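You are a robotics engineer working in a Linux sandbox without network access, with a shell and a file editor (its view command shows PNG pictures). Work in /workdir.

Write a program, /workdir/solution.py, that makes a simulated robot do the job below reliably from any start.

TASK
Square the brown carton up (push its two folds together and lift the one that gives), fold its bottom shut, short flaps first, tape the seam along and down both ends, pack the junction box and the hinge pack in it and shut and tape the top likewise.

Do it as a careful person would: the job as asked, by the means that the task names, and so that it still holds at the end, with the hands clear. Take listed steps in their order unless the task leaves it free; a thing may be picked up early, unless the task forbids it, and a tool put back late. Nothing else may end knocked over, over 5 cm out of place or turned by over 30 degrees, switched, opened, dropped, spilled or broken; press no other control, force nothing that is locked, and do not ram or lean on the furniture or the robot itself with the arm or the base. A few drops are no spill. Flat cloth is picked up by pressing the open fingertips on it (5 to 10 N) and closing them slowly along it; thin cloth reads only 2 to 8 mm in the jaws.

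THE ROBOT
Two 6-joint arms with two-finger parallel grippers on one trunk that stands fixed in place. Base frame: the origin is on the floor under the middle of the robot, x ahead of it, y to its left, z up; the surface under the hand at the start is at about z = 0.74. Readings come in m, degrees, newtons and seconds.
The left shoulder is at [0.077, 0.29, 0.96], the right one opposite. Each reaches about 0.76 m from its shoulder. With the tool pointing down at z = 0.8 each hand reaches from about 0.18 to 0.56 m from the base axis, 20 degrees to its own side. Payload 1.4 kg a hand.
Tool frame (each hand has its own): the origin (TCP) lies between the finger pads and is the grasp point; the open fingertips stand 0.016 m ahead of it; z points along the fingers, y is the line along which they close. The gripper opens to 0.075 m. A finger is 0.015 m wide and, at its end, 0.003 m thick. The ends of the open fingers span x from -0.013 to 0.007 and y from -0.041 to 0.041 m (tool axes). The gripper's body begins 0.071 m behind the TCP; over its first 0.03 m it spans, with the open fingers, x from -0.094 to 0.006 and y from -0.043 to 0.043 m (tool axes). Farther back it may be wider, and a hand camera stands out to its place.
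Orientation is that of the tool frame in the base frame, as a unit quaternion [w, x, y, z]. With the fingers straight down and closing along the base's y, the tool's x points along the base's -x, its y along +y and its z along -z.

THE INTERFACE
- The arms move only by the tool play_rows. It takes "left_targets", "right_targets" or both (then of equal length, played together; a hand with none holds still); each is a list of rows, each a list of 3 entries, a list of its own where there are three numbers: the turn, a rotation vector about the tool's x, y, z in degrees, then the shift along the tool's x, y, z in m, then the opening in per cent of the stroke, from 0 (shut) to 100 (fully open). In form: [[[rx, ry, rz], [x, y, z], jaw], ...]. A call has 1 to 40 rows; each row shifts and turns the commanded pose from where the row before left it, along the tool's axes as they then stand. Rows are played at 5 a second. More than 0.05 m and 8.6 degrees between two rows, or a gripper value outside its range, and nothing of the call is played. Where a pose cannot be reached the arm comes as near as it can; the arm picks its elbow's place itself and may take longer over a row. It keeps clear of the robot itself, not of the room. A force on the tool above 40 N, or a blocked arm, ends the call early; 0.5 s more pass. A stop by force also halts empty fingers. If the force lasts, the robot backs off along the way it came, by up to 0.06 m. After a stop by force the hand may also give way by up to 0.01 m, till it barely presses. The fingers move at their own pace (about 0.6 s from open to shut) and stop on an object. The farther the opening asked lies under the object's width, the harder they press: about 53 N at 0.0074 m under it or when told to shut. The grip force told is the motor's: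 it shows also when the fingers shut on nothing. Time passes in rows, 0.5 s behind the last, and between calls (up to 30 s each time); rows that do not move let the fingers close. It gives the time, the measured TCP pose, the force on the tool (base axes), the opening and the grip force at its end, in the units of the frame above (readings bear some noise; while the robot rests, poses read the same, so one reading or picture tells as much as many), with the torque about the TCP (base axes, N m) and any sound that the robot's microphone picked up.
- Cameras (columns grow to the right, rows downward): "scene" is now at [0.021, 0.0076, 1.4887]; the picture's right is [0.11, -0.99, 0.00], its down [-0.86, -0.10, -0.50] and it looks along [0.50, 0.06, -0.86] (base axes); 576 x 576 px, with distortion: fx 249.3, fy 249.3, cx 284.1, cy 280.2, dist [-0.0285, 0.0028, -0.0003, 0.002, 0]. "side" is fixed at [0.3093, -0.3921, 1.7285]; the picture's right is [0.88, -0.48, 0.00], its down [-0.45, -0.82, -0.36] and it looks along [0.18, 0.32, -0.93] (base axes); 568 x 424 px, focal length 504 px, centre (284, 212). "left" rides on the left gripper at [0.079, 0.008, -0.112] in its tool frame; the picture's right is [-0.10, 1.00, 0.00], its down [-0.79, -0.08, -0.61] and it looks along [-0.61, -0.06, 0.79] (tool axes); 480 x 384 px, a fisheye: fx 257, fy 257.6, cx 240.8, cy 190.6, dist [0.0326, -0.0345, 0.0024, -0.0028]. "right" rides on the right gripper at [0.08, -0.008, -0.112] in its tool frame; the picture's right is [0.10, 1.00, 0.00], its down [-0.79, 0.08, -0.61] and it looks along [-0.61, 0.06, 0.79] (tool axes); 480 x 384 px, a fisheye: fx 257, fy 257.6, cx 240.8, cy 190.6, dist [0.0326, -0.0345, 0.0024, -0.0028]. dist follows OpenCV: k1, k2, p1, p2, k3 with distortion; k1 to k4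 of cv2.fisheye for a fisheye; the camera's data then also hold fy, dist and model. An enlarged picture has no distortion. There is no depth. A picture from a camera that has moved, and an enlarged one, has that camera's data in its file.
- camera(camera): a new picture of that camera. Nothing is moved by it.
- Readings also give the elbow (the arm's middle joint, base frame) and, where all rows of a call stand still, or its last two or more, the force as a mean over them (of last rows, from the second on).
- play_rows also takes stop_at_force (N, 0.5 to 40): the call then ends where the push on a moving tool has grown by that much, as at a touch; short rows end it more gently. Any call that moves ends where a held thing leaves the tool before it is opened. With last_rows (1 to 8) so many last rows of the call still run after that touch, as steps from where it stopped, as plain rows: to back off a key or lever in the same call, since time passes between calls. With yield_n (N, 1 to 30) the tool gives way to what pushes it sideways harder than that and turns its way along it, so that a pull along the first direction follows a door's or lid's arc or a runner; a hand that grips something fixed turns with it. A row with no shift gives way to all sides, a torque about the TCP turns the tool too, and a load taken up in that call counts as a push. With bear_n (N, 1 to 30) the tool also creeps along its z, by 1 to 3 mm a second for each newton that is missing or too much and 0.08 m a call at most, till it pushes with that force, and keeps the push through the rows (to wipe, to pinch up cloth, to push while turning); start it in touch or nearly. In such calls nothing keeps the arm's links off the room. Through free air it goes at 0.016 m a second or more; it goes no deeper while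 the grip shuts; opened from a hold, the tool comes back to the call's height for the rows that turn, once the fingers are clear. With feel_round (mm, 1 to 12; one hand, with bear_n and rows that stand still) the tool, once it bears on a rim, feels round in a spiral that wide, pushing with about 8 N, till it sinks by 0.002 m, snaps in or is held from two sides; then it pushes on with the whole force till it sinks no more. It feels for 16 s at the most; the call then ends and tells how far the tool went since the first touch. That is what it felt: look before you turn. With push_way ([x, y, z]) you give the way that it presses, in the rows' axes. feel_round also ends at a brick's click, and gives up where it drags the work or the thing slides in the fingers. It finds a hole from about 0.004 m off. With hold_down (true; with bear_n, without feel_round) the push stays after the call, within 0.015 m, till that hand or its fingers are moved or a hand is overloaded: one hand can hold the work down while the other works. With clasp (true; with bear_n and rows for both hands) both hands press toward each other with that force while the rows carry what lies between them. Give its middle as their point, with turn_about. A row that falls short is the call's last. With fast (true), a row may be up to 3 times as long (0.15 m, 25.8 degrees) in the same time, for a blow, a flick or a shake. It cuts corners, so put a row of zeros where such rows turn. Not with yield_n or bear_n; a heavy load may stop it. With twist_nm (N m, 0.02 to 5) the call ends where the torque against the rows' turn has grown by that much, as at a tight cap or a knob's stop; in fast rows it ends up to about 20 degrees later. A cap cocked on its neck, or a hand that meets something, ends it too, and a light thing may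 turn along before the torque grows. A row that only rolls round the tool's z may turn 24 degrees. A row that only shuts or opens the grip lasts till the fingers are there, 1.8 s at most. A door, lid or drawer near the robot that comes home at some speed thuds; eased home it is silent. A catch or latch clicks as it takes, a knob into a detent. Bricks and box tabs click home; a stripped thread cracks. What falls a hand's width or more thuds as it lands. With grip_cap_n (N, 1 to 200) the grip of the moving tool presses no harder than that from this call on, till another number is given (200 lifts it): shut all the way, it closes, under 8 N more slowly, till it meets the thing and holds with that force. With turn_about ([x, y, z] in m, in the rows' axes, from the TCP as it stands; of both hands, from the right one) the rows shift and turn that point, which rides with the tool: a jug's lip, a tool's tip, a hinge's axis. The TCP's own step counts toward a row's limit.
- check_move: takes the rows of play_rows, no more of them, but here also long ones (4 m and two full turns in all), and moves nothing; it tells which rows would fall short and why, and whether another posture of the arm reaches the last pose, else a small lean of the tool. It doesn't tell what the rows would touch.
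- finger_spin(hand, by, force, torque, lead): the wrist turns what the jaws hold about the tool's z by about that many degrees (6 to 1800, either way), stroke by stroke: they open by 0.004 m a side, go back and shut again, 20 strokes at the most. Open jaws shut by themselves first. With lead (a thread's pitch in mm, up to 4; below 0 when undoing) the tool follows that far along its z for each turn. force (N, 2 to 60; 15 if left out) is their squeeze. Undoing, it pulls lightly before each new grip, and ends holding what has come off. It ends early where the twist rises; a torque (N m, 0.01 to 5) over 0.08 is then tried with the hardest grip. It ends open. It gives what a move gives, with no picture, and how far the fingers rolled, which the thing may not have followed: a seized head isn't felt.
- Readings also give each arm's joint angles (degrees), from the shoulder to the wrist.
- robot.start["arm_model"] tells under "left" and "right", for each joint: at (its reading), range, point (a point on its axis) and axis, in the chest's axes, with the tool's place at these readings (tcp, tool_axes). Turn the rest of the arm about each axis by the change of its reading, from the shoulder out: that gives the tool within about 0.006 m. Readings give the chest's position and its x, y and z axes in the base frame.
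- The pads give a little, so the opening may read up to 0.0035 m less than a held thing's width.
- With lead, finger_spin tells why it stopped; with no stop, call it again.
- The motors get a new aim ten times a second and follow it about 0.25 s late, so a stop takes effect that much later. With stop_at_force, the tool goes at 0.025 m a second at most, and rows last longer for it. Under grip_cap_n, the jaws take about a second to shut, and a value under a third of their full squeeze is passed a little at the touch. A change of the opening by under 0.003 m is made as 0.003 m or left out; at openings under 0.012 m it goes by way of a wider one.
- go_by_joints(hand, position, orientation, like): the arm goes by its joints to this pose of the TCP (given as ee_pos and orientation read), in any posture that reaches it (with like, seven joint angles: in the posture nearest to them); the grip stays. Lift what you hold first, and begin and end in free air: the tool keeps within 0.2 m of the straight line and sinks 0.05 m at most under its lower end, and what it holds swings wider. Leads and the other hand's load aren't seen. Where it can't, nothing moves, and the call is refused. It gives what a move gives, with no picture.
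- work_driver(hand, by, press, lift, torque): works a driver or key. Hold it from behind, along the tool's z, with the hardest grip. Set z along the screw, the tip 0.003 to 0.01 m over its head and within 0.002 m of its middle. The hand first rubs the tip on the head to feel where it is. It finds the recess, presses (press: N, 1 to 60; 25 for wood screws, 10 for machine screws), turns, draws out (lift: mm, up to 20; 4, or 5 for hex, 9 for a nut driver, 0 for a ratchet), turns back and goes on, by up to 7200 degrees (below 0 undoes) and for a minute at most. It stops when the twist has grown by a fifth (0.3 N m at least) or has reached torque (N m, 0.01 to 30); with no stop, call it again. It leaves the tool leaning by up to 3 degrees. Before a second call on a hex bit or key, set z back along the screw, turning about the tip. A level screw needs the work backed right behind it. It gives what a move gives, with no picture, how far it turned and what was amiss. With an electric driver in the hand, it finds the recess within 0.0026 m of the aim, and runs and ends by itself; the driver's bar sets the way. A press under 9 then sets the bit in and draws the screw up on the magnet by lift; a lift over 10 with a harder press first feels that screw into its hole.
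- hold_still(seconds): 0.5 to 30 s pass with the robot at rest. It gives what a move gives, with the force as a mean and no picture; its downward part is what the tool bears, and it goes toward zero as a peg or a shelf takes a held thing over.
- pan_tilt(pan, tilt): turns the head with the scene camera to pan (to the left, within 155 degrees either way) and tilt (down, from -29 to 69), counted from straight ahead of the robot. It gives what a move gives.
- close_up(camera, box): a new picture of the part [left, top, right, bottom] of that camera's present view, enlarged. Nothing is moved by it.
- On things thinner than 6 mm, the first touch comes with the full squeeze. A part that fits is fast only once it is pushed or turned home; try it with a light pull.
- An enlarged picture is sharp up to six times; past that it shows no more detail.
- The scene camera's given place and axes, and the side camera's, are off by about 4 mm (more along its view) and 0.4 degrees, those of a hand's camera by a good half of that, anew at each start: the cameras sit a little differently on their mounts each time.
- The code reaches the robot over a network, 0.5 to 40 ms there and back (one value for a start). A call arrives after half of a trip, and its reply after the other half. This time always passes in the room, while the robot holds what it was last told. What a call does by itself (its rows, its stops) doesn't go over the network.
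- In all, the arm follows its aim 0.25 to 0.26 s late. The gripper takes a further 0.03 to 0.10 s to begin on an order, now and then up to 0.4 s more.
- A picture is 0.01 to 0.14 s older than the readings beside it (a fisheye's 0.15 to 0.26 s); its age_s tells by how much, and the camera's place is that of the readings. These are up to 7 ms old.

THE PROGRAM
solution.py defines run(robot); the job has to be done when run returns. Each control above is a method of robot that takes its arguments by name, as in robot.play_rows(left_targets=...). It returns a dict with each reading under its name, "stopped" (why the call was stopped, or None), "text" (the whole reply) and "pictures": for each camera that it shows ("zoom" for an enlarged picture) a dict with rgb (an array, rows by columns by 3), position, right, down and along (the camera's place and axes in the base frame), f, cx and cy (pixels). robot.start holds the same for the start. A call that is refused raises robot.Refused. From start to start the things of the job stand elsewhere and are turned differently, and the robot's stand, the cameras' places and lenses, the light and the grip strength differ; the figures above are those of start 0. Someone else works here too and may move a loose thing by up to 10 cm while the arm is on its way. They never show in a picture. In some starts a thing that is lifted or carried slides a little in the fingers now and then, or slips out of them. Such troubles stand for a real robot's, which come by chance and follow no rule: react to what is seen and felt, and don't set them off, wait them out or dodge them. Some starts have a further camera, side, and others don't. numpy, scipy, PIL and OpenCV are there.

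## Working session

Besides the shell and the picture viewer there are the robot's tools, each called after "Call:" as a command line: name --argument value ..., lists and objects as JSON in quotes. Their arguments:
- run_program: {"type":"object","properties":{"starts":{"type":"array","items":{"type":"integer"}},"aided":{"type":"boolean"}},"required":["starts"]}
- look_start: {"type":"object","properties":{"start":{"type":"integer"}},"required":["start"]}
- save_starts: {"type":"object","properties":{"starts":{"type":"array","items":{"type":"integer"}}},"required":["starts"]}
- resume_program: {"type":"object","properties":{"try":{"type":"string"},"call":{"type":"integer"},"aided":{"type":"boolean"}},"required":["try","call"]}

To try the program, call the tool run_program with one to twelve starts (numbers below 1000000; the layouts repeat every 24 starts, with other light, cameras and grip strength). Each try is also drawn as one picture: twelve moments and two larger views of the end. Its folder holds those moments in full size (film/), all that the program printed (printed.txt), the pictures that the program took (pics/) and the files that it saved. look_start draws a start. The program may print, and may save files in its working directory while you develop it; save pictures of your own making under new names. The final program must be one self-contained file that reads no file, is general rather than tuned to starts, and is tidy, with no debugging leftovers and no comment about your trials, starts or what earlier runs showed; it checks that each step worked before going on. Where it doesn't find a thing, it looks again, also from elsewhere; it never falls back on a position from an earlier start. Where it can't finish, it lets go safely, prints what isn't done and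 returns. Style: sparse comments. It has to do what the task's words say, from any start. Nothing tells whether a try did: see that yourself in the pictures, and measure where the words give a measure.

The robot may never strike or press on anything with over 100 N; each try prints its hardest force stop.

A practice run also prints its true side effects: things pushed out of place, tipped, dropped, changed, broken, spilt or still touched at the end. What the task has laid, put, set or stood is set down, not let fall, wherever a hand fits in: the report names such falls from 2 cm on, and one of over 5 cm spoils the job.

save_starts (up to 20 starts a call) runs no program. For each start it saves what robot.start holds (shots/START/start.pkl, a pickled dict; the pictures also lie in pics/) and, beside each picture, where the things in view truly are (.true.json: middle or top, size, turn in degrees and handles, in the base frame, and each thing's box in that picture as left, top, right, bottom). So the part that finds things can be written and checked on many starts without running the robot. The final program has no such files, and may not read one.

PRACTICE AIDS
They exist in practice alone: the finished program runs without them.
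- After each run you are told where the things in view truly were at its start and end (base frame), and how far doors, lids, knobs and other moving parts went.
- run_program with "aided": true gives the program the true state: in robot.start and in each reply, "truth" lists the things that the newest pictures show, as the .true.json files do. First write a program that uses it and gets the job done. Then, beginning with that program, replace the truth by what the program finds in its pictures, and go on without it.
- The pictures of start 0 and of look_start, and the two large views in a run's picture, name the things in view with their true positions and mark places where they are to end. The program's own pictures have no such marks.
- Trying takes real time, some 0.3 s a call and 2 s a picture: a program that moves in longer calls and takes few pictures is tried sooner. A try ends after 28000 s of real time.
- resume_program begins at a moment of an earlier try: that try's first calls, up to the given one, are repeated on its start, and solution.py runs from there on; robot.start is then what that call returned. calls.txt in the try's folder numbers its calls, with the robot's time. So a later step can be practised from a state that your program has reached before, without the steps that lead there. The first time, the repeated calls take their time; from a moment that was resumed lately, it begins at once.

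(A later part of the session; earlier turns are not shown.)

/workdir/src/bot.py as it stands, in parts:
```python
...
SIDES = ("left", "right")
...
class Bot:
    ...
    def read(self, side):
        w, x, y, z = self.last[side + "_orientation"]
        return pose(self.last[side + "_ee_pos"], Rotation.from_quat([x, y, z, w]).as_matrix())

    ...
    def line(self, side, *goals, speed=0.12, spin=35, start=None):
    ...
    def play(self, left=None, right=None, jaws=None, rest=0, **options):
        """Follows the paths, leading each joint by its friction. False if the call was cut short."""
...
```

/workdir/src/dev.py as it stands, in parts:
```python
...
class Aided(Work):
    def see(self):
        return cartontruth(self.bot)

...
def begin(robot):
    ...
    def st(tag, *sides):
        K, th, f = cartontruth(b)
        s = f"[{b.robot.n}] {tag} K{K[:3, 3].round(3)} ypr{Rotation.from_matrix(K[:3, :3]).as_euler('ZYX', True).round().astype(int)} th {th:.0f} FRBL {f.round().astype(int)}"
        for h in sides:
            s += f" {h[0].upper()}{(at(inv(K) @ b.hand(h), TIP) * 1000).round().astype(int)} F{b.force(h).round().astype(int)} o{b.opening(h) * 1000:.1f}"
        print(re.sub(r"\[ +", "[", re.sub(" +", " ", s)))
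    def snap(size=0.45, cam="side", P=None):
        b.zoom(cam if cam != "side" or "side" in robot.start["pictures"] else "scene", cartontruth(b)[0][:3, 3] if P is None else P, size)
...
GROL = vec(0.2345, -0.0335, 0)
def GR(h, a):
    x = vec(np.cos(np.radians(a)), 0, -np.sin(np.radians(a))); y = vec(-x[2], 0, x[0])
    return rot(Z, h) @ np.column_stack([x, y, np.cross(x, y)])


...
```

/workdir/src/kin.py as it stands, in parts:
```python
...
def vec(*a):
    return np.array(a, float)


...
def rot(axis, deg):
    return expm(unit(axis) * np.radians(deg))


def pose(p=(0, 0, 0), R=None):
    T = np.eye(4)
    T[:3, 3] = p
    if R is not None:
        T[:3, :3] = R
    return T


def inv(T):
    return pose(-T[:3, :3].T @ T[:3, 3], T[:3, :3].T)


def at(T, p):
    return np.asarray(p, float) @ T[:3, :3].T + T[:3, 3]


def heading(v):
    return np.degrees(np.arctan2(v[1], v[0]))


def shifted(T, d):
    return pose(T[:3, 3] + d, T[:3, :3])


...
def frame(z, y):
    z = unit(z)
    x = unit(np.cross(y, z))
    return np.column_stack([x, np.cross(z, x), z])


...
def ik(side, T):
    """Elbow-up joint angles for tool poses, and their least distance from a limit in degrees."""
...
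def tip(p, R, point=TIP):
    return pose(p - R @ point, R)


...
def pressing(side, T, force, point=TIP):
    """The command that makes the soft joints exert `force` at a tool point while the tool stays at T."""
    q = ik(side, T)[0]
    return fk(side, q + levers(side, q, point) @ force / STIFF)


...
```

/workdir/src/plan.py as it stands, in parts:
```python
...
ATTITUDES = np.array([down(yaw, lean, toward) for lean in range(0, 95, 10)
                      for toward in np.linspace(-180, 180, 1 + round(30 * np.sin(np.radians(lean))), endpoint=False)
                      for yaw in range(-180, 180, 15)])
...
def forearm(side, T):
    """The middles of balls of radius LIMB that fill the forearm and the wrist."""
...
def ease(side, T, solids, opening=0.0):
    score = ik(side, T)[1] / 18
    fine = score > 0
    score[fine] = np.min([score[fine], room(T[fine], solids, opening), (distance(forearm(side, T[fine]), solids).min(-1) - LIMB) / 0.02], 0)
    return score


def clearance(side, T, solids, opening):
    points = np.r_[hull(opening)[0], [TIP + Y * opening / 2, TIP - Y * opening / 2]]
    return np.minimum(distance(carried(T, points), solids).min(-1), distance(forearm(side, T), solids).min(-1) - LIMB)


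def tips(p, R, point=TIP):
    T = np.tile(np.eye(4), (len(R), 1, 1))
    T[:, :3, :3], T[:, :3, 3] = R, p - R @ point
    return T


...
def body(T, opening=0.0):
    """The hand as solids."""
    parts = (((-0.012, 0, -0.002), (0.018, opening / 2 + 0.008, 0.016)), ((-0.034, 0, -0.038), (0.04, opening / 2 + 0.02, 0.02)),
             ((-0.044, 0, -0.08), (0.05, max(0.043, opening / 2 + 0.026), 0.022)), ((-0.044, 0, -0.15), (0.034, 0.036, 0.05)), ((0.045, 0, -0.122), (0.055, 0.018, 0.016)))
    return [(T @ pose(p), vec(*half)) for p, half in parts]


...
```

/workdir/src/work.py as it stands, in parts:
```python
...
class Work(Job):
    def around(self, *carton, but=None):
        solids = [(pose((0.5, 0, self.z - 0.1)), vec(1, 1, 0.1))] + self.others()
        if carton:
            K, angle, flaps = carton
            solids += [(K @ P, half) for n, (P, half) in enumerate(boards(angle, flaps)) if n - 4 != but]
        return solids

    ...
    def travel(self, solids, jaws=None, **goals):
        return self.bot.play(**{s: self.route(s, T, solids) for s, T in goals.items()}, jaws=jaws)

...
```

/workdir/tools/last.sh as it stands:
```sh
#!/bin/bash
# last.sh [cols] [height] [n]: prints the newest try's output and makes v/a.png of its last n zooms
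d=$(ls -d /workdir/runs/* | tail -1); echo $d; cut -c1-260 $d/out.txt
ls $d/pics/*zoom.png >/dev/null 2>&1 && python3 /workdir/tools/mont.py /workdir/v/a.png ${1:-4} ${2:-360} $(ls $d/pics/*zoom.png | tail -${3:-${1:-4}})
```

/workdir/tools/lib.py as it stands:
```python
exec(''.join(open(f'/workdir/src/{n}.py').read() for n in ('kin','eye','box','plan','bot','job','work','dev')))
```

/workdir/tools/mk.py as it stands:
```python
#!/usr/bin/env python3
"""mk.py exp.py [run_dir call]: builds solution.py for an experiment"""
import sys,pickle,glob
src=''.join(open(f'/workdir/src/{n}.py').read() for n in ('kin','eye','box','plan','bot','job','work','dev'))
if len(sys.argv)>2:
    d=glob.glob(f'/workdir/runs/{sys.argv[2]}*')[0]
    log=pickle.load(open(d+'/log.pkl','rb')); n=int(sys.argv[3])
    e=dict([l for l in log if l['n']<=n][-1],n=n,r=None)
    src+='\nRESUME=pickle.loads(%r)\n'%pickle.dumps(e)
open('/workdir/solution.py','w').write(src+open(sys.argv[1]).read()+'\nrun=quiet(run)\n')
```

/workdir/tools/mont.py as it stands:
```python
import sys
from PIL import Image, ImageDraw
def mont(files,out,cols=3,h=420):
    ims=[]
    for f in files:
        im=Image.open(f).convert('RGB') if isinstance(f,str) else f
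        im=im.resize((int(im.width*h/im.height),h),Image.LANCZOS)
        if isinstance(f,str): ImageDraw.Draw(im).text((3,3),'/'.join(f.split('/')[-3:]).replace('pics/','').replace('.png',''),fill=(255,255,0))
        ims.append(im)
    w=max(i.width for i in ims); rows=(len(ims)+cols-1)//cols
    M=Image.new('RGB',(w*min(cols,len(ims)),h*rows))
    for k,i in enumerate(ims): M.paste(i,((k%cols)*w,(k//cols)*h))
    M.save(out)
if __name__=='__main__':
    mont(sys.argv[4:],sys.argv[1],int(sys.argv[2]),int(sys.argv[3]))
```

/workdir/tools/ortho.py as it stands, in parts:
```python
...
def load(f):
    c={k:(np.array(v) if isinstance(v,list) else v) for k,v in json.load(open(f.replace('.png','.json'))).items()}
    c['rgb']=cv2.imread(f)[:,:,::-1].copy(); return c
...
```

```bash
cd /workdir && tools/last.sh 1 500
```

```text
/workdir/runs/075_start10
[296] hold K[0.453 -0.021 0.865] ypr[-64 0 -90] th 88 FRBL [90 100 91 92 0 1 1 -1] L[-74 -43 -6] F[1 1 20] o45.1
297 over K [ 0.453 -0.021  0.865] -64 roller [ 64. -80.   9.] head 107.0 alpha 35.0 tilt 91 F [ 4. -2. -2.] 
298 u 0.060 d -0.014 F 0 e [-3. -4. -1.] K [ 0.453 -0.021  0.865] -64 roller [ 58. -60.   2.] head 108.0 alpha 34.0 tilt 91 F [ 5. -2. -1.] 
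   >> 299 ['heard: rip']
299 u 0.060 d -0.012 F 6 e [-6. -7. -3.] K [ 0.453 -0.021  0.865] -64 roller [ 60. -59.   3.] head 109.0 alpha 35.0 tilt 90 F [ 2. -1.  6.] 
300 u 0.075 d -0.012 F 6 e [ 0. -7. -0.] K [ 0.453 -0.021  0.865] -64 roller [ 67. -58.  -0.] head 109.0 alpha 35.0 tilt 90 F [-4.  3. -1.] 
   >> 301 ['heard: rip']
301 u 0.090 d -0.012 F 6 e [ 3. -7.  2.] K [ 0.453 -0.021  0.865] -64 roller [ 77. -60.  -1.] head 109.0 alpha 33.0 tilt 90 F [-4.  2. -1.] 
302 u 0.100 d -0.012 F 0.01 e [ 1. -2. -0.] K [ 0.453 -0.021  0.865] -64 roller [ 94. -59.   1.] head 108.0 alpha 34.0 tilt 91 F [-6.  2. -7.] 
303 u 0.122 d -0.012 F 0 e [-7. -7. -2.] K [ 0.453 -0.021  0.865] -64 roller [125. -54.   1.] head 108.0 alpha 35.0 tilt 91 F [-6.  2. -6.] 
304 u 0.122 d 0.006 F 0 e [ 1. -4.  1.] K [ 0.453 -0.021  0.865] -64 roller [120. -39.  -2.] head 108.0 alpha 35.0 tilt 91 F [ 5. -4. -2.] 
305 u 0.122 d 0.006 F 0 e [ 0. -1. -0.] K [ 0.453 -0.021  0.865] -64 roller [120. -42.   2.] head 107.0 alpha 35.0 tilt 91 F [-2.  0. -7.] 
306 u 0.117 d 0.006 F 2 e [-1.  0.  1.] K [ 0.453 -0.021  0.865] -64 roller [120. -40.  -2.] head 108.0 alpha 35.0 tilt 91 F [ 5. -6. -3.] 
   >> 307 ['heard: rip']
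307 u 0.117 d 0.006 F 4 e [2. 1. 2.] K [ 0.453 -0.021  0.865] -64 roller [120. -40.  -1.] head 107.0 alpha 35.0 tilt 91 F [ 3. -5. -2.] 
308 u 0.117 d 0.014 F 5 e [3. 5. 2.] K [ 0.453 -0.021  0.865] -64 roller [121. -33.   1.] head 107.0 alpha 36.0 tilt 91 F [ 1. -6. -3.] 
   >> 309 ['heard: rip']
309 u 0.117 d 0.022 F 5 e [3. 0. 0.] K [ 0.453 -0.021  0.865] -64 roller [121. -22.  -0.] head 108.0 alpha 36.0 tilt 91 F [ 3. -7. -2.] 
310 u 0.117 d 0.030 F 5 e [ 3.  1. -0.] K [ 0.453 -0.021  0.865] -64 roller [120. -15.   2.] head 107.0 alpha 35.0 tilt 91 F [ 1. -6. -3.] 
   >> 311 ['heard: rip']
311 u 0.117 d 0.038 F 5 e [ 4.  1. -1.] K [ 0.453 -0.021  0.865] -64 roller [120.  -5.   5.] head 107.0 alpha 36.0 tilt 90 F [ 2. -6. -1.] 
312 u 0.117 d 0.046 F 5 e [ 4.  1. -1.] K [ 0.453 -0.021  0.865] -64 roller [120.   2.   3.] head 108.0 alpha 36.0 tilt 90 F [ 2. -6. -2.] 
313 u 0.117 d 0.054 F 5 e [ 3.  1. -0.] K [ 0.453 -0.021  0.865] -64 roller [120.  11.   3.] head 108.0 alpha 36.0 tilt 90 F [ 2. -5. -3.] 
314 u 0.117 d 0.062 F 5 e [ 3.  0. -1.] K [ 0.453 -0.021  0.865] -64 roller [120.  19.   5.] head 107.0 alpha 36.0 tilt 90 F [ 3. -6. -1.] 
315 u 0.117 d 0.070 F 5 e [ 3.  1. -1.] K [ 0.453 -0.021  0.865] -64 roller [120.  26.   3.] head 108.0 alpha 36.0 tilt 90 F [ 3. -6. -2.] 
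316 u 0.117 d 0.060 F 7 e [ 8. -1.  4.] K [ 0.453 -0.021  0.865] -64 roller [121.  23.   0.] head 107.0 alpha 37.0 tilt 91 F [ 3. -6. -7.] 
317 u 0.117 d 0.060 F 9 e [11.  2.  5.] K [ 0.452 -0.021  0.865] -64 roller [120.  23.   0.] head 107.0 alpha 37.0 tilt 91 F [ 0. -7. -4.] 
318 u 0.117 d 0.060 F 0.01 e [-6. -3. -7.] K [ 0.453 -0.021  0.865] -64 roller [124.  18.  10.] head 106.0 alpha 37.0 tilt 90 F [ 0. -0. -3.] 
   >> 319 ['heard: snap']
319 off K [ 0.453 -0.021  0.865] -64 roller [222.  -6.  11.] head 106.0 alpha 38.0 tilt 89 F [-4.  3. -5.] 
```

View /workdir/v/a.png

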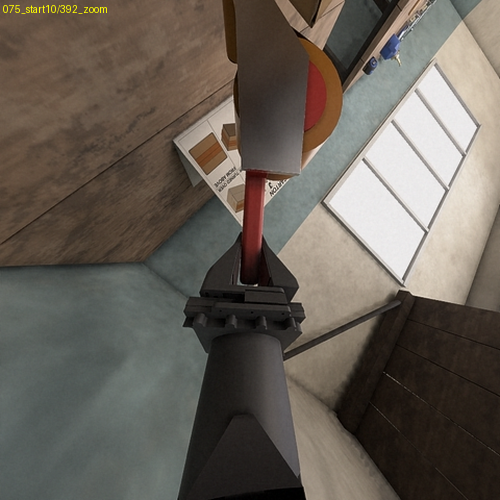

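```bash
cd /workdir && cat > tools/s2.py <<'E'
exec(open('tools/lib.py').read())
import itertools,sys
def HG(beta,gx=0.0):
    R=rot(Y,-beta)@np.array([[0,0,-1],[0,1,0],[1,0,0.]])
    return pose(-R@vec(gx,0,0),R)
def arms(s,T): return [(pose(p),vec(1,1,1)*0.033) for p in forearm(s,T)]
GUN=[((0,0,0),(0.0625,0.011,0.015)),((0.125,0.022,0),(0.046,0.046,0.029)),((0.15,-0.022,-0.028),(0.09,0.02,0.002)),((0.2345,-0.0335,0),(0.012,0.012,0.028))]
def test(x,y,yaw,beta,top,left=False):
    K=pose((x,y,top),rot(Z,yaw)); h=yaw+180; Hi=inv(HG(beta)); U=K[:3,0]
    def best(pts,Rs,tags):
        Rs=np.array(Rs)
        m=np.min([ik("right",tips(at(K,(u,0,-d)),Rs,GROL)@Hi)[1] for u,d in pts],0); i=m.argmax()
        return int(m[i]),tags[i],Rs[i]
    o=[(a,dh) for a in (25,35,42) for dh in (-8,0,8)]
    r1=best([(0.118,-0.02),(0.118,0.05),(0.17,0.03),(-0.02,-0.012)],[GR(h+dh,a) for a,dh in o],o)
    o=[(a,t) for a in (88,95) for t in (-12,0,12)]
    r2=best([(-0.118,-0.025),(-0.118,0.05),(-0.14,0.0)],[rot(U,t)@GR(h,a) for a,t in o],o)
    if not left: return min(r1[0],r2[0])
    sol=[(pose((0.5,0,0.64)),vec(1,1,0.1)),(K@pose(-Z*0.1),vec(0.104,0.074,0.1)),(pose((x+0.23,0,0.8)),vec(0.02,0.3,0.2))]
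    oth=[]
    for d in (0,0.05):
        g=tip(at(K,(-0.12,0,-d)),r2[2],GROL); T=g@Hi; oth+=[(g@pose(p),vec(*s)) for p,s in GUN]+body(T,0.022)+arms("right",T)
    bb=(-9,)
    for u in (-0.08,-0.03,0.02,0.07):
        for w in (-0.055,0.055):
            T=tips(at(K,(u,w,0)),ATTITUDES); sc=ease("left",T,sol); ok=sc>0.5
            if ok.any():
                s2=clearance("left",T[ok],oth,0); i=s2.argmax(); z=T[ok][i][:3,2]
                bb=max(bb,(round(float(s2[i]),3),u,w,int(heading(z)),int(np.degrees(np.arccos(-z[2])))))
    return r1[:2],r2[:2],bb
for x in (0.38,0.46,0.54):
    res=[(min(test(x,y,yaw,beta,top) for top in (0.91,0.83)),y,yaw,beta) for y in (-0.24,-0.18,-0.12,-0.06,0) for yaw in range(-100,-35,10) for beta in range(-90,-25,10)]
    res.sort(reverse=True)
    seen=set()
    for m,y,yaw,beta in res:
        if (y,yaw) in seen or m<10: continue
        seen.add((y,yaw))
        if len(seen)>9: break
        print(x,y,yaw,beta,m,*[test(x,y,yaw,beta,top,True) for top in (0.91,0.83)])
E
python3 tools/s2.py
```

```text
0.38 0 -50 -80 34 ((36, (42, -8)), (55, (88, 0)), (0.05, -0.03, 0.055, -105, 50)) ((34, (42, -8)), (57, (88, -12)), (0.028, -0.08, 0.055, -113, 59))
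0.38 0 -60 -70 34 ((36, (42, -8)), (39, (88, 12)), (0.053, -0.03, 0.055, -105, 50)) ((34, (42, -8)), (49, (88, 0)), (0.036, -0.08, 0.055, -119, 50))
0.38 0 -70 -60 33 ((36, (42, -8)), (33, (88, 12)), (0.031, -0.08, 0.055, -114, 19)) ((35, (42, -8)), (35, (88, 12)), (0.037, -0.03, 0.055, -119, 50))
0.38 0 -40 -80 31 ((31, (42, -8)), (53, (95, 0)), (0.083, 0.02, 0.055, -108, 40)) ((31, (42, -8)), (61, (95, -12)), (0.047, -0.03, 0.055, -126, 40))
0.38 -0.06 -50 -80 29 ((29, (42, -8)), (50, (95, 0)), (0.067, 0.02, 0.055, -108, 40)) ((29, (42, -8)), (56, (95, -12)), (0.033, -0.08, 0.055, -113, 59))
0.38 -0.06 -60 -70 28 ((28, (42, -8)), (50, (88, 0)), (0.035, -0.08, 0.055, -113, 59)) ((28, (42, -8)), (50, (88, 0)), (0.036, -0.08, 0.055, -119, 50))
0.38 -0.06 -70 -60 28 ((28, (42, -8)), (37, (88, 12)), (0.047, -0.03, 0.055, -105, 50)) ((28, (42, -8)), (48, (88, 0)), (0.028, -0.08, 0.055, -119, 50))
0.38 -0.06 -80 -60 28 ((32, (42, -8)), (29, (88, 12)), (0.029, -0.08, 0.055, -114, 19)) ((28, (42, -8)), (33, (88, 0)), (0.037, 0.02, -0.055, 36, 40))
0.38 -0.06 -40 -90 27 ((31, (42, -8)), (52, (95, -12)), (0.046, 0.02, 0.055, -105, 50)) ((27, (42, -8)), (38, (95, -12)), (0.053, -0.03, 0.055, -126, 40))
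0.46 0 -70 -70 40 ((45, (42, -8)), (40, (88, 12)), (0.026, -0.08, 0.055, -105, 50)) ((42, (42, -8)), (40, (88, 12)), (0.031, -0.08, 0.055, -114, 19))
0.46 0 -50 -80 38 ((38, (42, -8)), (55, (88, 0)), (0.034, -0.08, 0.055, -105, 50)) ((38, (42, -8)), (55, (95, 0)), (0.035, -0.08, 0.055, -105, 50))
0.46 0 -60 -70 38 ((38, (42, -8)), (51, (88, 12)), (0.041, -0.03, 0.055, -90, 50)) ((38, (42, -8)), (50, (88, 0)), (0.026, -0.08, 0.055, -105, 50))
0.46 -0.06 -60 -80 38 ((38, (42, -8)), (60, (88, 0)), (0.026, -0.08, 0.055, -105, 50)) ((38, (42, -8)), (52, (95, 0)), (0.026, -0.08, 0.055, -105, 50))
0.46 -0.06 -70 -70 38 ((38, (42, -8)), (44, (88, 12)), (0.027, -0.03, 0.055, -90, 50)) ((38, (42, -8)), (52, (88, 0)), (0.026, 0.07, -0.055, -6, 59))
0.46 -0.06 -80 -70 34 ((44, (42, -8)), (34, (88, 12)), (0.012, -0.08, 0.055, -90, 50)) ((37, (42, 0)), (40, (88, 0)), (0.033, 0.07, -0.055, -19, 59))
0.46 -0.12 -50 -90 33 ((33, (42, -8)), (57, (88, -12)), (0.014, -0.08, -0.055, -6, 59)) ((33, (42, -8)), (43, (95, -12)), (0.022, -0.08, 0.055, -105, 50))
0.46 -0.12 -70 -80 33 ((37, (42, -8)), (54, (88, 0)), (0.022, 0.07, -0.055, -19, 59)) ((33, (42, -8)), (56, (88, -12)), (0.056, 0.07, -0.055, -19, 59))
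0.46 -0.12 -80 -70 33 ((36, (42, -8)), (38, (88, 12)), (0.012, -0.08, 0.055, -90, 50)) ((33, (42, -8)), (48, (88, 0)), (0.045, 0.07, -0.055, -19, 59))
0.54 -0.18 -90 -70 43 ((43, (42, -8)), (43, (88, 12)), (0.044, 0.07, -0.055, -33, 59)) ((43, (42, -8)), (43, (88, 12)), (0.025, 0.07, -0.055, -33, 59))
0.54 -0.12 -70 -80 42 ((42, (42, -8)), (49, (88, 12)), (0.004, 0.07, -0.055, -19, 59)) ((42, (42, -8)), (58, (88, 0)), (0.035, 0.07, -0.055, -19, 59))
0.54 -0.12 -80 -70 42 ((42, (42, -8)), (48, (88, 12)), (0.032, 0.07, -0.055, -19, 59)) ((42, (42, -8)), (48, (88, 12)), (0.009, 0.07, -0.055, -19, 59))
0.54 -0.06 -70 -80 41 ((49, (42, -8)), (49, (88, 12)), (0.009, -0.03, 0.055, -75, 50)) ((41, (42, -8)), (55, (88, 0)), (0.02, 0.02, -0.055, -19, 59))
0.54 -0.18 -80 -80 40 ((43, (42, -8)), (48, (88, 12)), (0.004, 0.02, -0.055, -19, 59)) ((40, (42, -8)), (58, (88, 0)), (0.049, 0.07, -0.055, -33, 59))
0.54 -0.06 -80 -80 39 ((53, (42, -8)), (41, (88, 12)), (-0.001, -0.03, -0.055, -19, 59)) ((41, (42, 8)), (39, (88, 0)), (0.025, 0.02, -0.055, -33, 59))
0.54 0 -60 -90 37 ((47, (42, -8)), (44, (88, 0)), (0.008, 0.02, -0.055, -19, 59)) ((37, (42, 0)), (39, (88, 0)), (0.018, -0.08, 0.055, -90, 50))
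0.54 -0.12 -90 -70 37 ((50, (42, -8)), (37, (88, 12)), (0.03, 0.07, -0.055, -33, 59)) ((42, (42, -8)), (37, (88, 12)), (0.012, 0.02, -0.055, -33, 59))
0.54 -0.24 -80 -80 37 ((37, (42, -8)), (59, (88, 0)), (0.006, -0.03, -0.055, -29, 50)) ((37, (42, -8)), (52, (95, 0)), (0.022, -0.03, -0.055, -33, 59))
```

```bash
cd /workdir && cat > exp/e45.py <<'E'

def run(robot):
    b,j=begin(robot)
    K,th,f=j.see(); U=K[:3,0]; yaw=heading(U)
    ends=dict(left=-1,right=1)
    def trial(tag,G,n,F):
        K=j.see()[0]
        P=lambda h,gap,F: {s:pressing(s,shifted(K@G[s],Z*h+K[:3,:3]@n[s]*gap),-K[:3,:3]@n[s]*F) for s in SIDES}
        go=lambda g,**k: b.play(**{s:b.line(s,T,speed=0.04) for s,T in g.items()},**k)
        go(P(0,0.02,0)); go(P(0,0,0)); st(tag+" touch",*SIDES)
        go(P(0,0,F),rest=1); st(tag+" clamp",*SIDES)
        go(P(0.03,0,F)); st(tag+" up",*SIDES)
        go(P(0.03,0,F),rest=15); st(tag+" wait",*SIDES)
        snap(0.45,"scene")
        go(P(0,0,F)); go(P(0,0,0)); go(P(0,0.03,0)); st(tag+" off",*SIDES)
    G={s:tip(vec(ends[s]*0.1035,0,0),(inv(K)@b.cmd[s])[:3,:3]) for s in SIDES}
    n={s:X*ends[s] for s in SIDES}
    trial("flat",G,n,18)
    K=j.see()[0]
    G={}
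    for s,e in ends.items():
        z=rot(Z,e*50)@Y; y=np.cross(z,Z)
        c=[pose(vec(e*0.1035,-0.0474,0)+z*(0.03-0.016),frame(z,k*y)) for k in (1,-1)]
        G[s]=max(c,key=lambda g:ik(s,K@g)[1]); print(s,ik(s,K@G[s])[1])
    j.travel(j.around(K,th,f),dict(left=80,right=80),**{s:shifted(K@G[s],K[:3,0]*ends[s]*0.04) for s in SIDES})
    trial("edge",G,n,10)
E
python3 tools/mk.py exp/e45.py 074 284
```

```text
(no output)
```

Call:
resume_program --try "074_start10" --call 284 --aided true

```text
start 10: the program ran to its end; ended at 493 s after 10 calls; force stops 0; side effects: none; picture: runs/076_start10/film.png
truly, at the start (base frame, m): brown carton middle [0.485, -0.015, 0.75], turned -84.0 degrees; junction box middle [0.399, 0.188, 0.769], turned -84.0 degrees; brown carton inside top [0.446, -0.019, 0.822], turned -84.0 degrees; hinge pack middle [0.544, 0.283, 0.765], turned 23.0 degrees; brown carton right bottom flap middle [0.425, -0.192, 0.753], turned to -0.0 degrees (shut 90.0, open 0.0); red tape gun middle [0.555, -0.399, 0.777], turned 6.0 degrees; brown carton back bottom flap middle [0.418, -0.162, 0.759], turned to 0.0 degrees (shut 90.0, open 0.0); brown carton back wall middle [0.499, -0.154, 0.759], turned to 178.0 degrees (shut 90.0, open 0.0)
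truly, at the end (base frame, m): brown carton middle [0.381, -0.059, 0.865], turned -61.0 degrees; junction box middle [0.392, 0.347, 0.769], turned -85.0 degrees; brown carton inside top [0.444, -0.024, 0.904], turned -61.0 degrees; hinge pack middle [0.544, 0.283, 0.765], turned 23.0 degrees; brown carton right wall middle [0.495, -0.115, 0.865], turned to 87.9 degrees (shut 90.0, open 0.0); brown carton left wall middle [0.396, 0.063, 0.865], turned to 87.9 degrees (shut 90.0, open 0.0); brown carton right bottom flap middle [0.479, -0.084, 0.9], turned to 100.1 degrees (shut 90.0, open 0.0); brown carton right top flap middle [0.494, -0.115, 0.787], turned to 1.4 degrees (shut 90.0, open 0.0); brown carton left bottom flap middle [0.412, 0.031, 0.905], turned to 91.8 degrees (shut 90.0, open 0.0); brown carton left top flap middle [0.396, 0.064, 0.787], turned to -1.1 degrees (shut 90.0, open 0.0); brown carton front bottom flap middle [0.413, -0.041, 0.91], turned to 90.4 degrees (shut 90.0, open 0.0); brown carton back bottom flap middle [0.478, -0.011, 0.91], turned to 90.5 degrees (shut 90.0, open 0.0); brown carton back wall middle [0.51, 0.006, 0.865], turned to 92.1 degrees (shut 90.0, open 0.0); brown carton front top flap middle [0.381, -0.059, 0.784], turned to 0.0 degrees (shut 90.0, open 0.0); red tape gun middle [0.555, -0.404, 0.777], turned 7.0 degrees; leaflet middle [0.829, -0.04, 0.881], turned -84.0 degrees
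truly, parts that move: brown carton right bottom flap turns from 90 (shut) to 0 (open) degrees: -0 at the start, -0 to 100.2 on the way, 100.1 at the end; brown carton back bottom flap turns from 90 (shut) to 0 (open) degrees: 0 at the start, 0 to 90.6 on the way, 90.5 at the end; brown carton back wall turns from 90 (shut) to 0 (open) degrees: 178 at the start, 92 to 178 on the way, 92.1 at the end; brown carton left bottom flap turns from 90 (shut) to 0 (open) degrees: 92.5 at the start, 91.8 to 92.5 on the way, 91.8 at the end; brown carton left wall turns from 90 (shut) to 0 (open) degrees: 88 at the start, 87.9 to 88 on the way, 87.9 at the end; brown carton front bottom flap turns from 90 (shut) to 0 (open) degrees: 90.4 at the start, 90.4 to 90.4 on the way, 90.4 at the end; brown carton right wall turns from 90 (shut) to 0 (open) degrees: 88 at the start, 87.9 to 88 on the way, 87.9 at the end; brown carton left top flap turns from 90 (shut) to 0 (open) degrees: -1.1 at the start, -1.1 to -1.1 on the way, -1.1 at the end
```

```bash
cd /workdir && tools/last.sh 2 500
```

```text
/workdir/runs/076_start10
[286] flat touch K[0.451 -0.017 0.865] ypr[-66 0 -90] th 88 FRBL [90 100 91 92 0 1 1 -1] L[-101 0 -1] F[-1 0 2] o49.3 R[111 4 4] F[4 -1 -1] o49.0
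[287] flat clamp K[0.449 -0.018 0.868] ypr[-64 2 -90] th 88 FRBL [90 100 91 92 0 1 1 -1] L[-98 1 3] F[-9 17 -2] o49.3 R[106 6 -2] F[8 -18 0] o49.0
[288] flat up K[0.438 -0.025 0.878] ypr[-56 9 -90] th 88 FRBL [90 100 90 92 0 1 1 -1] L[-97 -20 8] F[-7 14 -1] o49.3 R[106 -26 6] F[9 -14 -4] o49.0
[289] flat wait K[0.436 -0.026 0.88 ] ypr[-54 10 -90] th 88 FRBL [90 100 90 92 0 1 1 -1] L[-96 -19 9] F[-7 14 1] o49.3 R[106 -26 6] F[10 -14 -4] o49.3
[294] flat off K[0.444 -0.024 0.865] ypr[-61 0 -90] th 88 FRBL [90 100 90 92 0 1 1 -1] L[-135 3 14] F[0 -1 -3] o49.3 R[140 3 6] F[-4 1 1] o49.0
left 48.41157553198844
right -23.70695776756221
!! route right -1.2872408909507442
!! limit right -32.3 [  7.  70. -59. 103. -45. -32.]
Traceback (most recent call last):
  File "solution.py", line 934, in run
    fn(robot)
    ~~^^^^^^^
  File "solution.py", line 1054, in run
    j.travel(j.around(K,th,f),dict(left=80,right=80),**{s:shifted(K@G[s],K[:3,0]*ends[s]*0.04) for s in SIDES})
    ~~~~~~~~^^^^^^^^^^^^^^^^^^^^^^^^^^^^^^^^^^^^^^^^^^^^^^^^^^^^^^^^^^^^^^^^^^^^^^^^^^^^^^^^^^^^^^^^^^^^^^^^^^^
  File "solution.py", line 650, in travel
    return self.bot.play(**{s: self.route(s, T, solids) for s, T in goals.items()}, jaws=jaws)
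           ~~~~~~~~~~~~~^^^^^^^^^^^^^^^^^^^^^^^^^^^^^^^^^^^^^^^^^^^^^^^^^^^^^^^^^^^^^^^^^^^^^^
  File "solution.py", line 454, in play
    if margin < -10: raise Halt("out of reach")
                     ^^^^^^^^^^^^^^^^^^^^^^^^^^
<run_path>.Halt: out of reach
```

View /workdir/v/a.png

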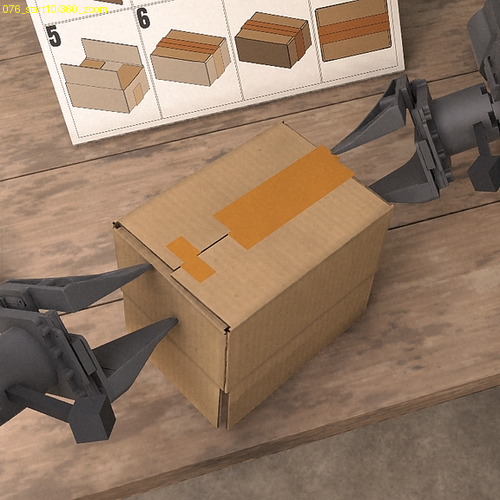

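View /workdir/v/lay0.png

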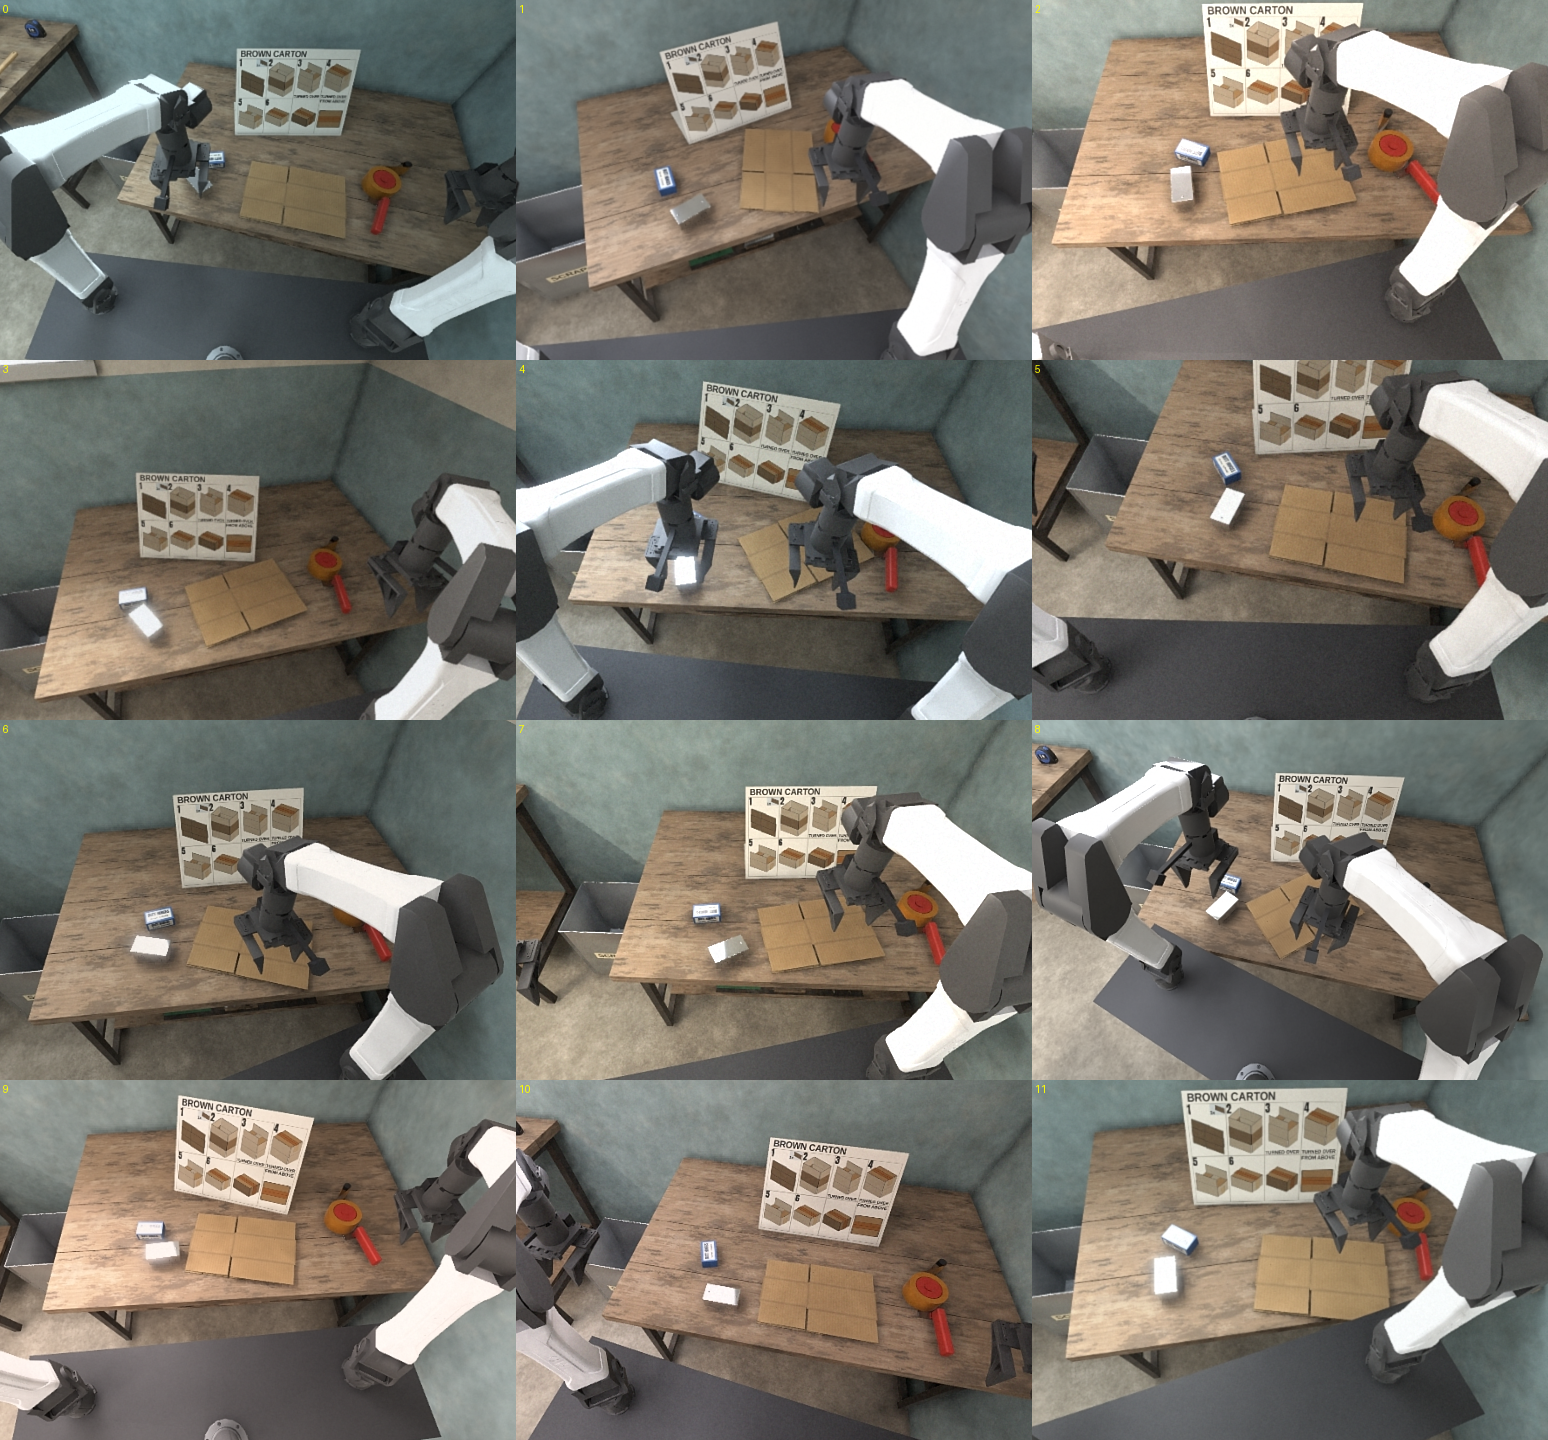

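```bash
cd /workdir && cat tools/ortho.py | head -30; python3 - <<'E'
import json,glob
for s in range(24):
    T={}
    for f in glob.glob(f'shots/{s}/pics/*.true.json'):
        for t in json.load(open(f))['things']: T[t['name']]=t
    g=lambda n,k='centre': (str([round(v,2) for v in (T[n][k] if k!='handles' else T[n][k][0])[:2]])+' %d'%T[n]['yaw']) if n in T else '-'
    print(s,'C',g('brown carton inside','top'),'J',g('junction box'),'H',g('hinge pack'),'G',g('red tape gun','handles'),'L',g('leaflet'),[n for n in T if not any(k in n for k in ('carton','junction','hinge','gun','leaflet'))])
E
```

```text
import sys,json,numpy as np,cv2
exec(''.join(open(f'/workdir/src/{n}.py').read() for n in ('kin','eye','box','bot','job','dev')))
def load(f):
    c={k:(np.array(v) if isinstance(v,list) else v) for k,v in json.load(open(f.replace('.png','.json'))).items()}
    c['rgb']=cv2.imread(f)[:,:,::-1].copy(); return c
def ortho(c,T,xr,yr,res=0.0004,grid=0.01):
    xs=np.arange(xr[0],xr[1],res); ys=np.arange(yr[1],yr[0],-res)
    G=np.stack(list(np.meshgrid(xs,ys))+[np.zeros((len(ys),len(xs)))],-1)
    uv=project(c,at(T,G)).astype(np.float32)
    im=cv2.remap(c['rgb'],uv[...,0],uv[...,1],cv2.INTER_CUBIC)[:,:,::-1].copy()
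    if grid:
        for x in np.arange(np.ceil(xr[0]/grid),xr[1]/grid)*grid:
            for y in np.arange(np.ceil(yr[0]/grid),yr[1]/grid)*grid:
                cv2.circle(im,(int(round((x-xr[0])/res)),int(round((yr[1]-y)/res))),1,(255,255,255),-1)
            if round(x/grid)%2==0: cv2.putText(im,'%d'%round(x*1000),(int((x-xr[0])/res)-8,12),0,0.35,(0,255,255))
        for y in np.arange(np.ceil(yr[0]/grid),yr[1]/grid)*grid:
            if round(y/grid)%2==0: cv2.putText(im,'%d'%round(y*1000),(0,int((yr[1]-y)/res)+4),0,0.35,(0,255,255))
    return im
0 C [0.42, -0.11] -97 J [0.46, 0.15] 44 H [0.56, 0.11] 101 G [0.39, -0.45] -24 L - []
1 C [0.58, -0.22] -9 J [0.5, 0.09] 120 H [0.62, 0.17] -166 G - L - []
2 C [0.41, -0.11] -91 J [0.46, 0.09] -3 H [0.57, 0.05] 57 G [0.33, -0.53] 11 L [0.76, -0.24] -103 []
3 C [0.48, -0.13] -80 J [0.49, 0.12] 33 H [0.59, 0.16] -89 G [0.47, -0.5] -12 L - []
4 C [0.46, -0.1] -59 J [0.41, 0.2] -165 H [0.58, 0.19] -120 G [0.46, -0.37] -9 L - []
5 C [0.41, -0.13] -101 J [0.48, 0.09] 159 H [0.63, 0.1] -151 G [0.34, -0.54] -1 L - []
6 C [0.5, -0.21] -124 J [0.56, -0.0] -119 H [0.67, -0.05] -93 G - L - []
7 C [0.45, -0.27] -92 J [0.45, -0.06] 105 H [0.61, -0.02] 84 G - L - []
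8 C [0.39, 0.09] -33 J [0.34, 0.32] -11 H [0.44, 0.36] -83 G - L - []
9 C [0.46, -0.03] -104 J [0.47, 0.14] 92 H [0.57, 0.19] -95 G [0.43, -0.5] 9 L - []
10 C [0.45, -0.02] -84 J [0.4, 0.19] -84 H [0.54, 0.28] 23 G [0.46, -0.43] 6 L - []
11 C [0.32, -0.23] -115 J [0.44, 0.07] -9 H [0.55, 0.01] 42 G [0.28, -0.58] -24 L [0.7, -0.28] -107 []
12 C [0.51, -0.16] -120 J [0.51, 0.02] -85 H [0.65, 0.1] 86 G [0.42, -0.52] 1 L - []
13 C [0.47, -0.19] -68 J [0.41, 0.08] -131 H [0.59, 0.08] -113 G - L - []
14 C [0.45, -0.17] -112 J [0.37, 0.15] -108 H [0.49, 0.15] 26 G [0.45, -0.56] 20 L [0.72, -0.05] -80 []
15 C [0.43, -0.15] -87 J [0.49, 0.12] 64 H [0.61, 0.14] 145 G [0.35, -0.5] -13 L - []
16 C [0.48, -0.31] -68 J [0.54, -0.06] 119 H [0.7, -0.04] 114 G - L - []
17 C [0.46, -0.15] -88 J [0.43, 0.15] 65 H [0.57, 0.17] 31 G [0.42, -0.56] 24 L [0.71, -0.13] -85 []
18 C [0.31, -0.11] -71 J [0.33, 0.09] 3 H [0.48, 0.09] 113 G [0.22, -0.51] 1 L [0.66, -0.2] -95 []
19 C [0.36, -0.02] -95 J [0.36, 0.21] -91 H [0.48, 0.17] 53 G [0.42, -0.52] 30 L - []
20 C [0.51, -0.11] -121 J [0.5, 0.09] 63 H [0.68, 0.09] -127 G [0.36, -0.54] -14 L - []
21 C [0.38, -0.06] -122 J [0.34, 0.14] 1 H [0.48, 0.15] 95 G [0.35, -0.49] -24 L [0.67, -0.1] -93 []
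22 C [0.4, -0.17] -38 J [0.47, 0.18] 28 H [0.61, 0.17] -123 G [0.32, -0.48] 1 L - []
23 C [0.41, -0.18] -75 J [0.51, 0.0] -160 H [0.62, -0.04] -118 G - L [0.76, -0.27] -96 []
```

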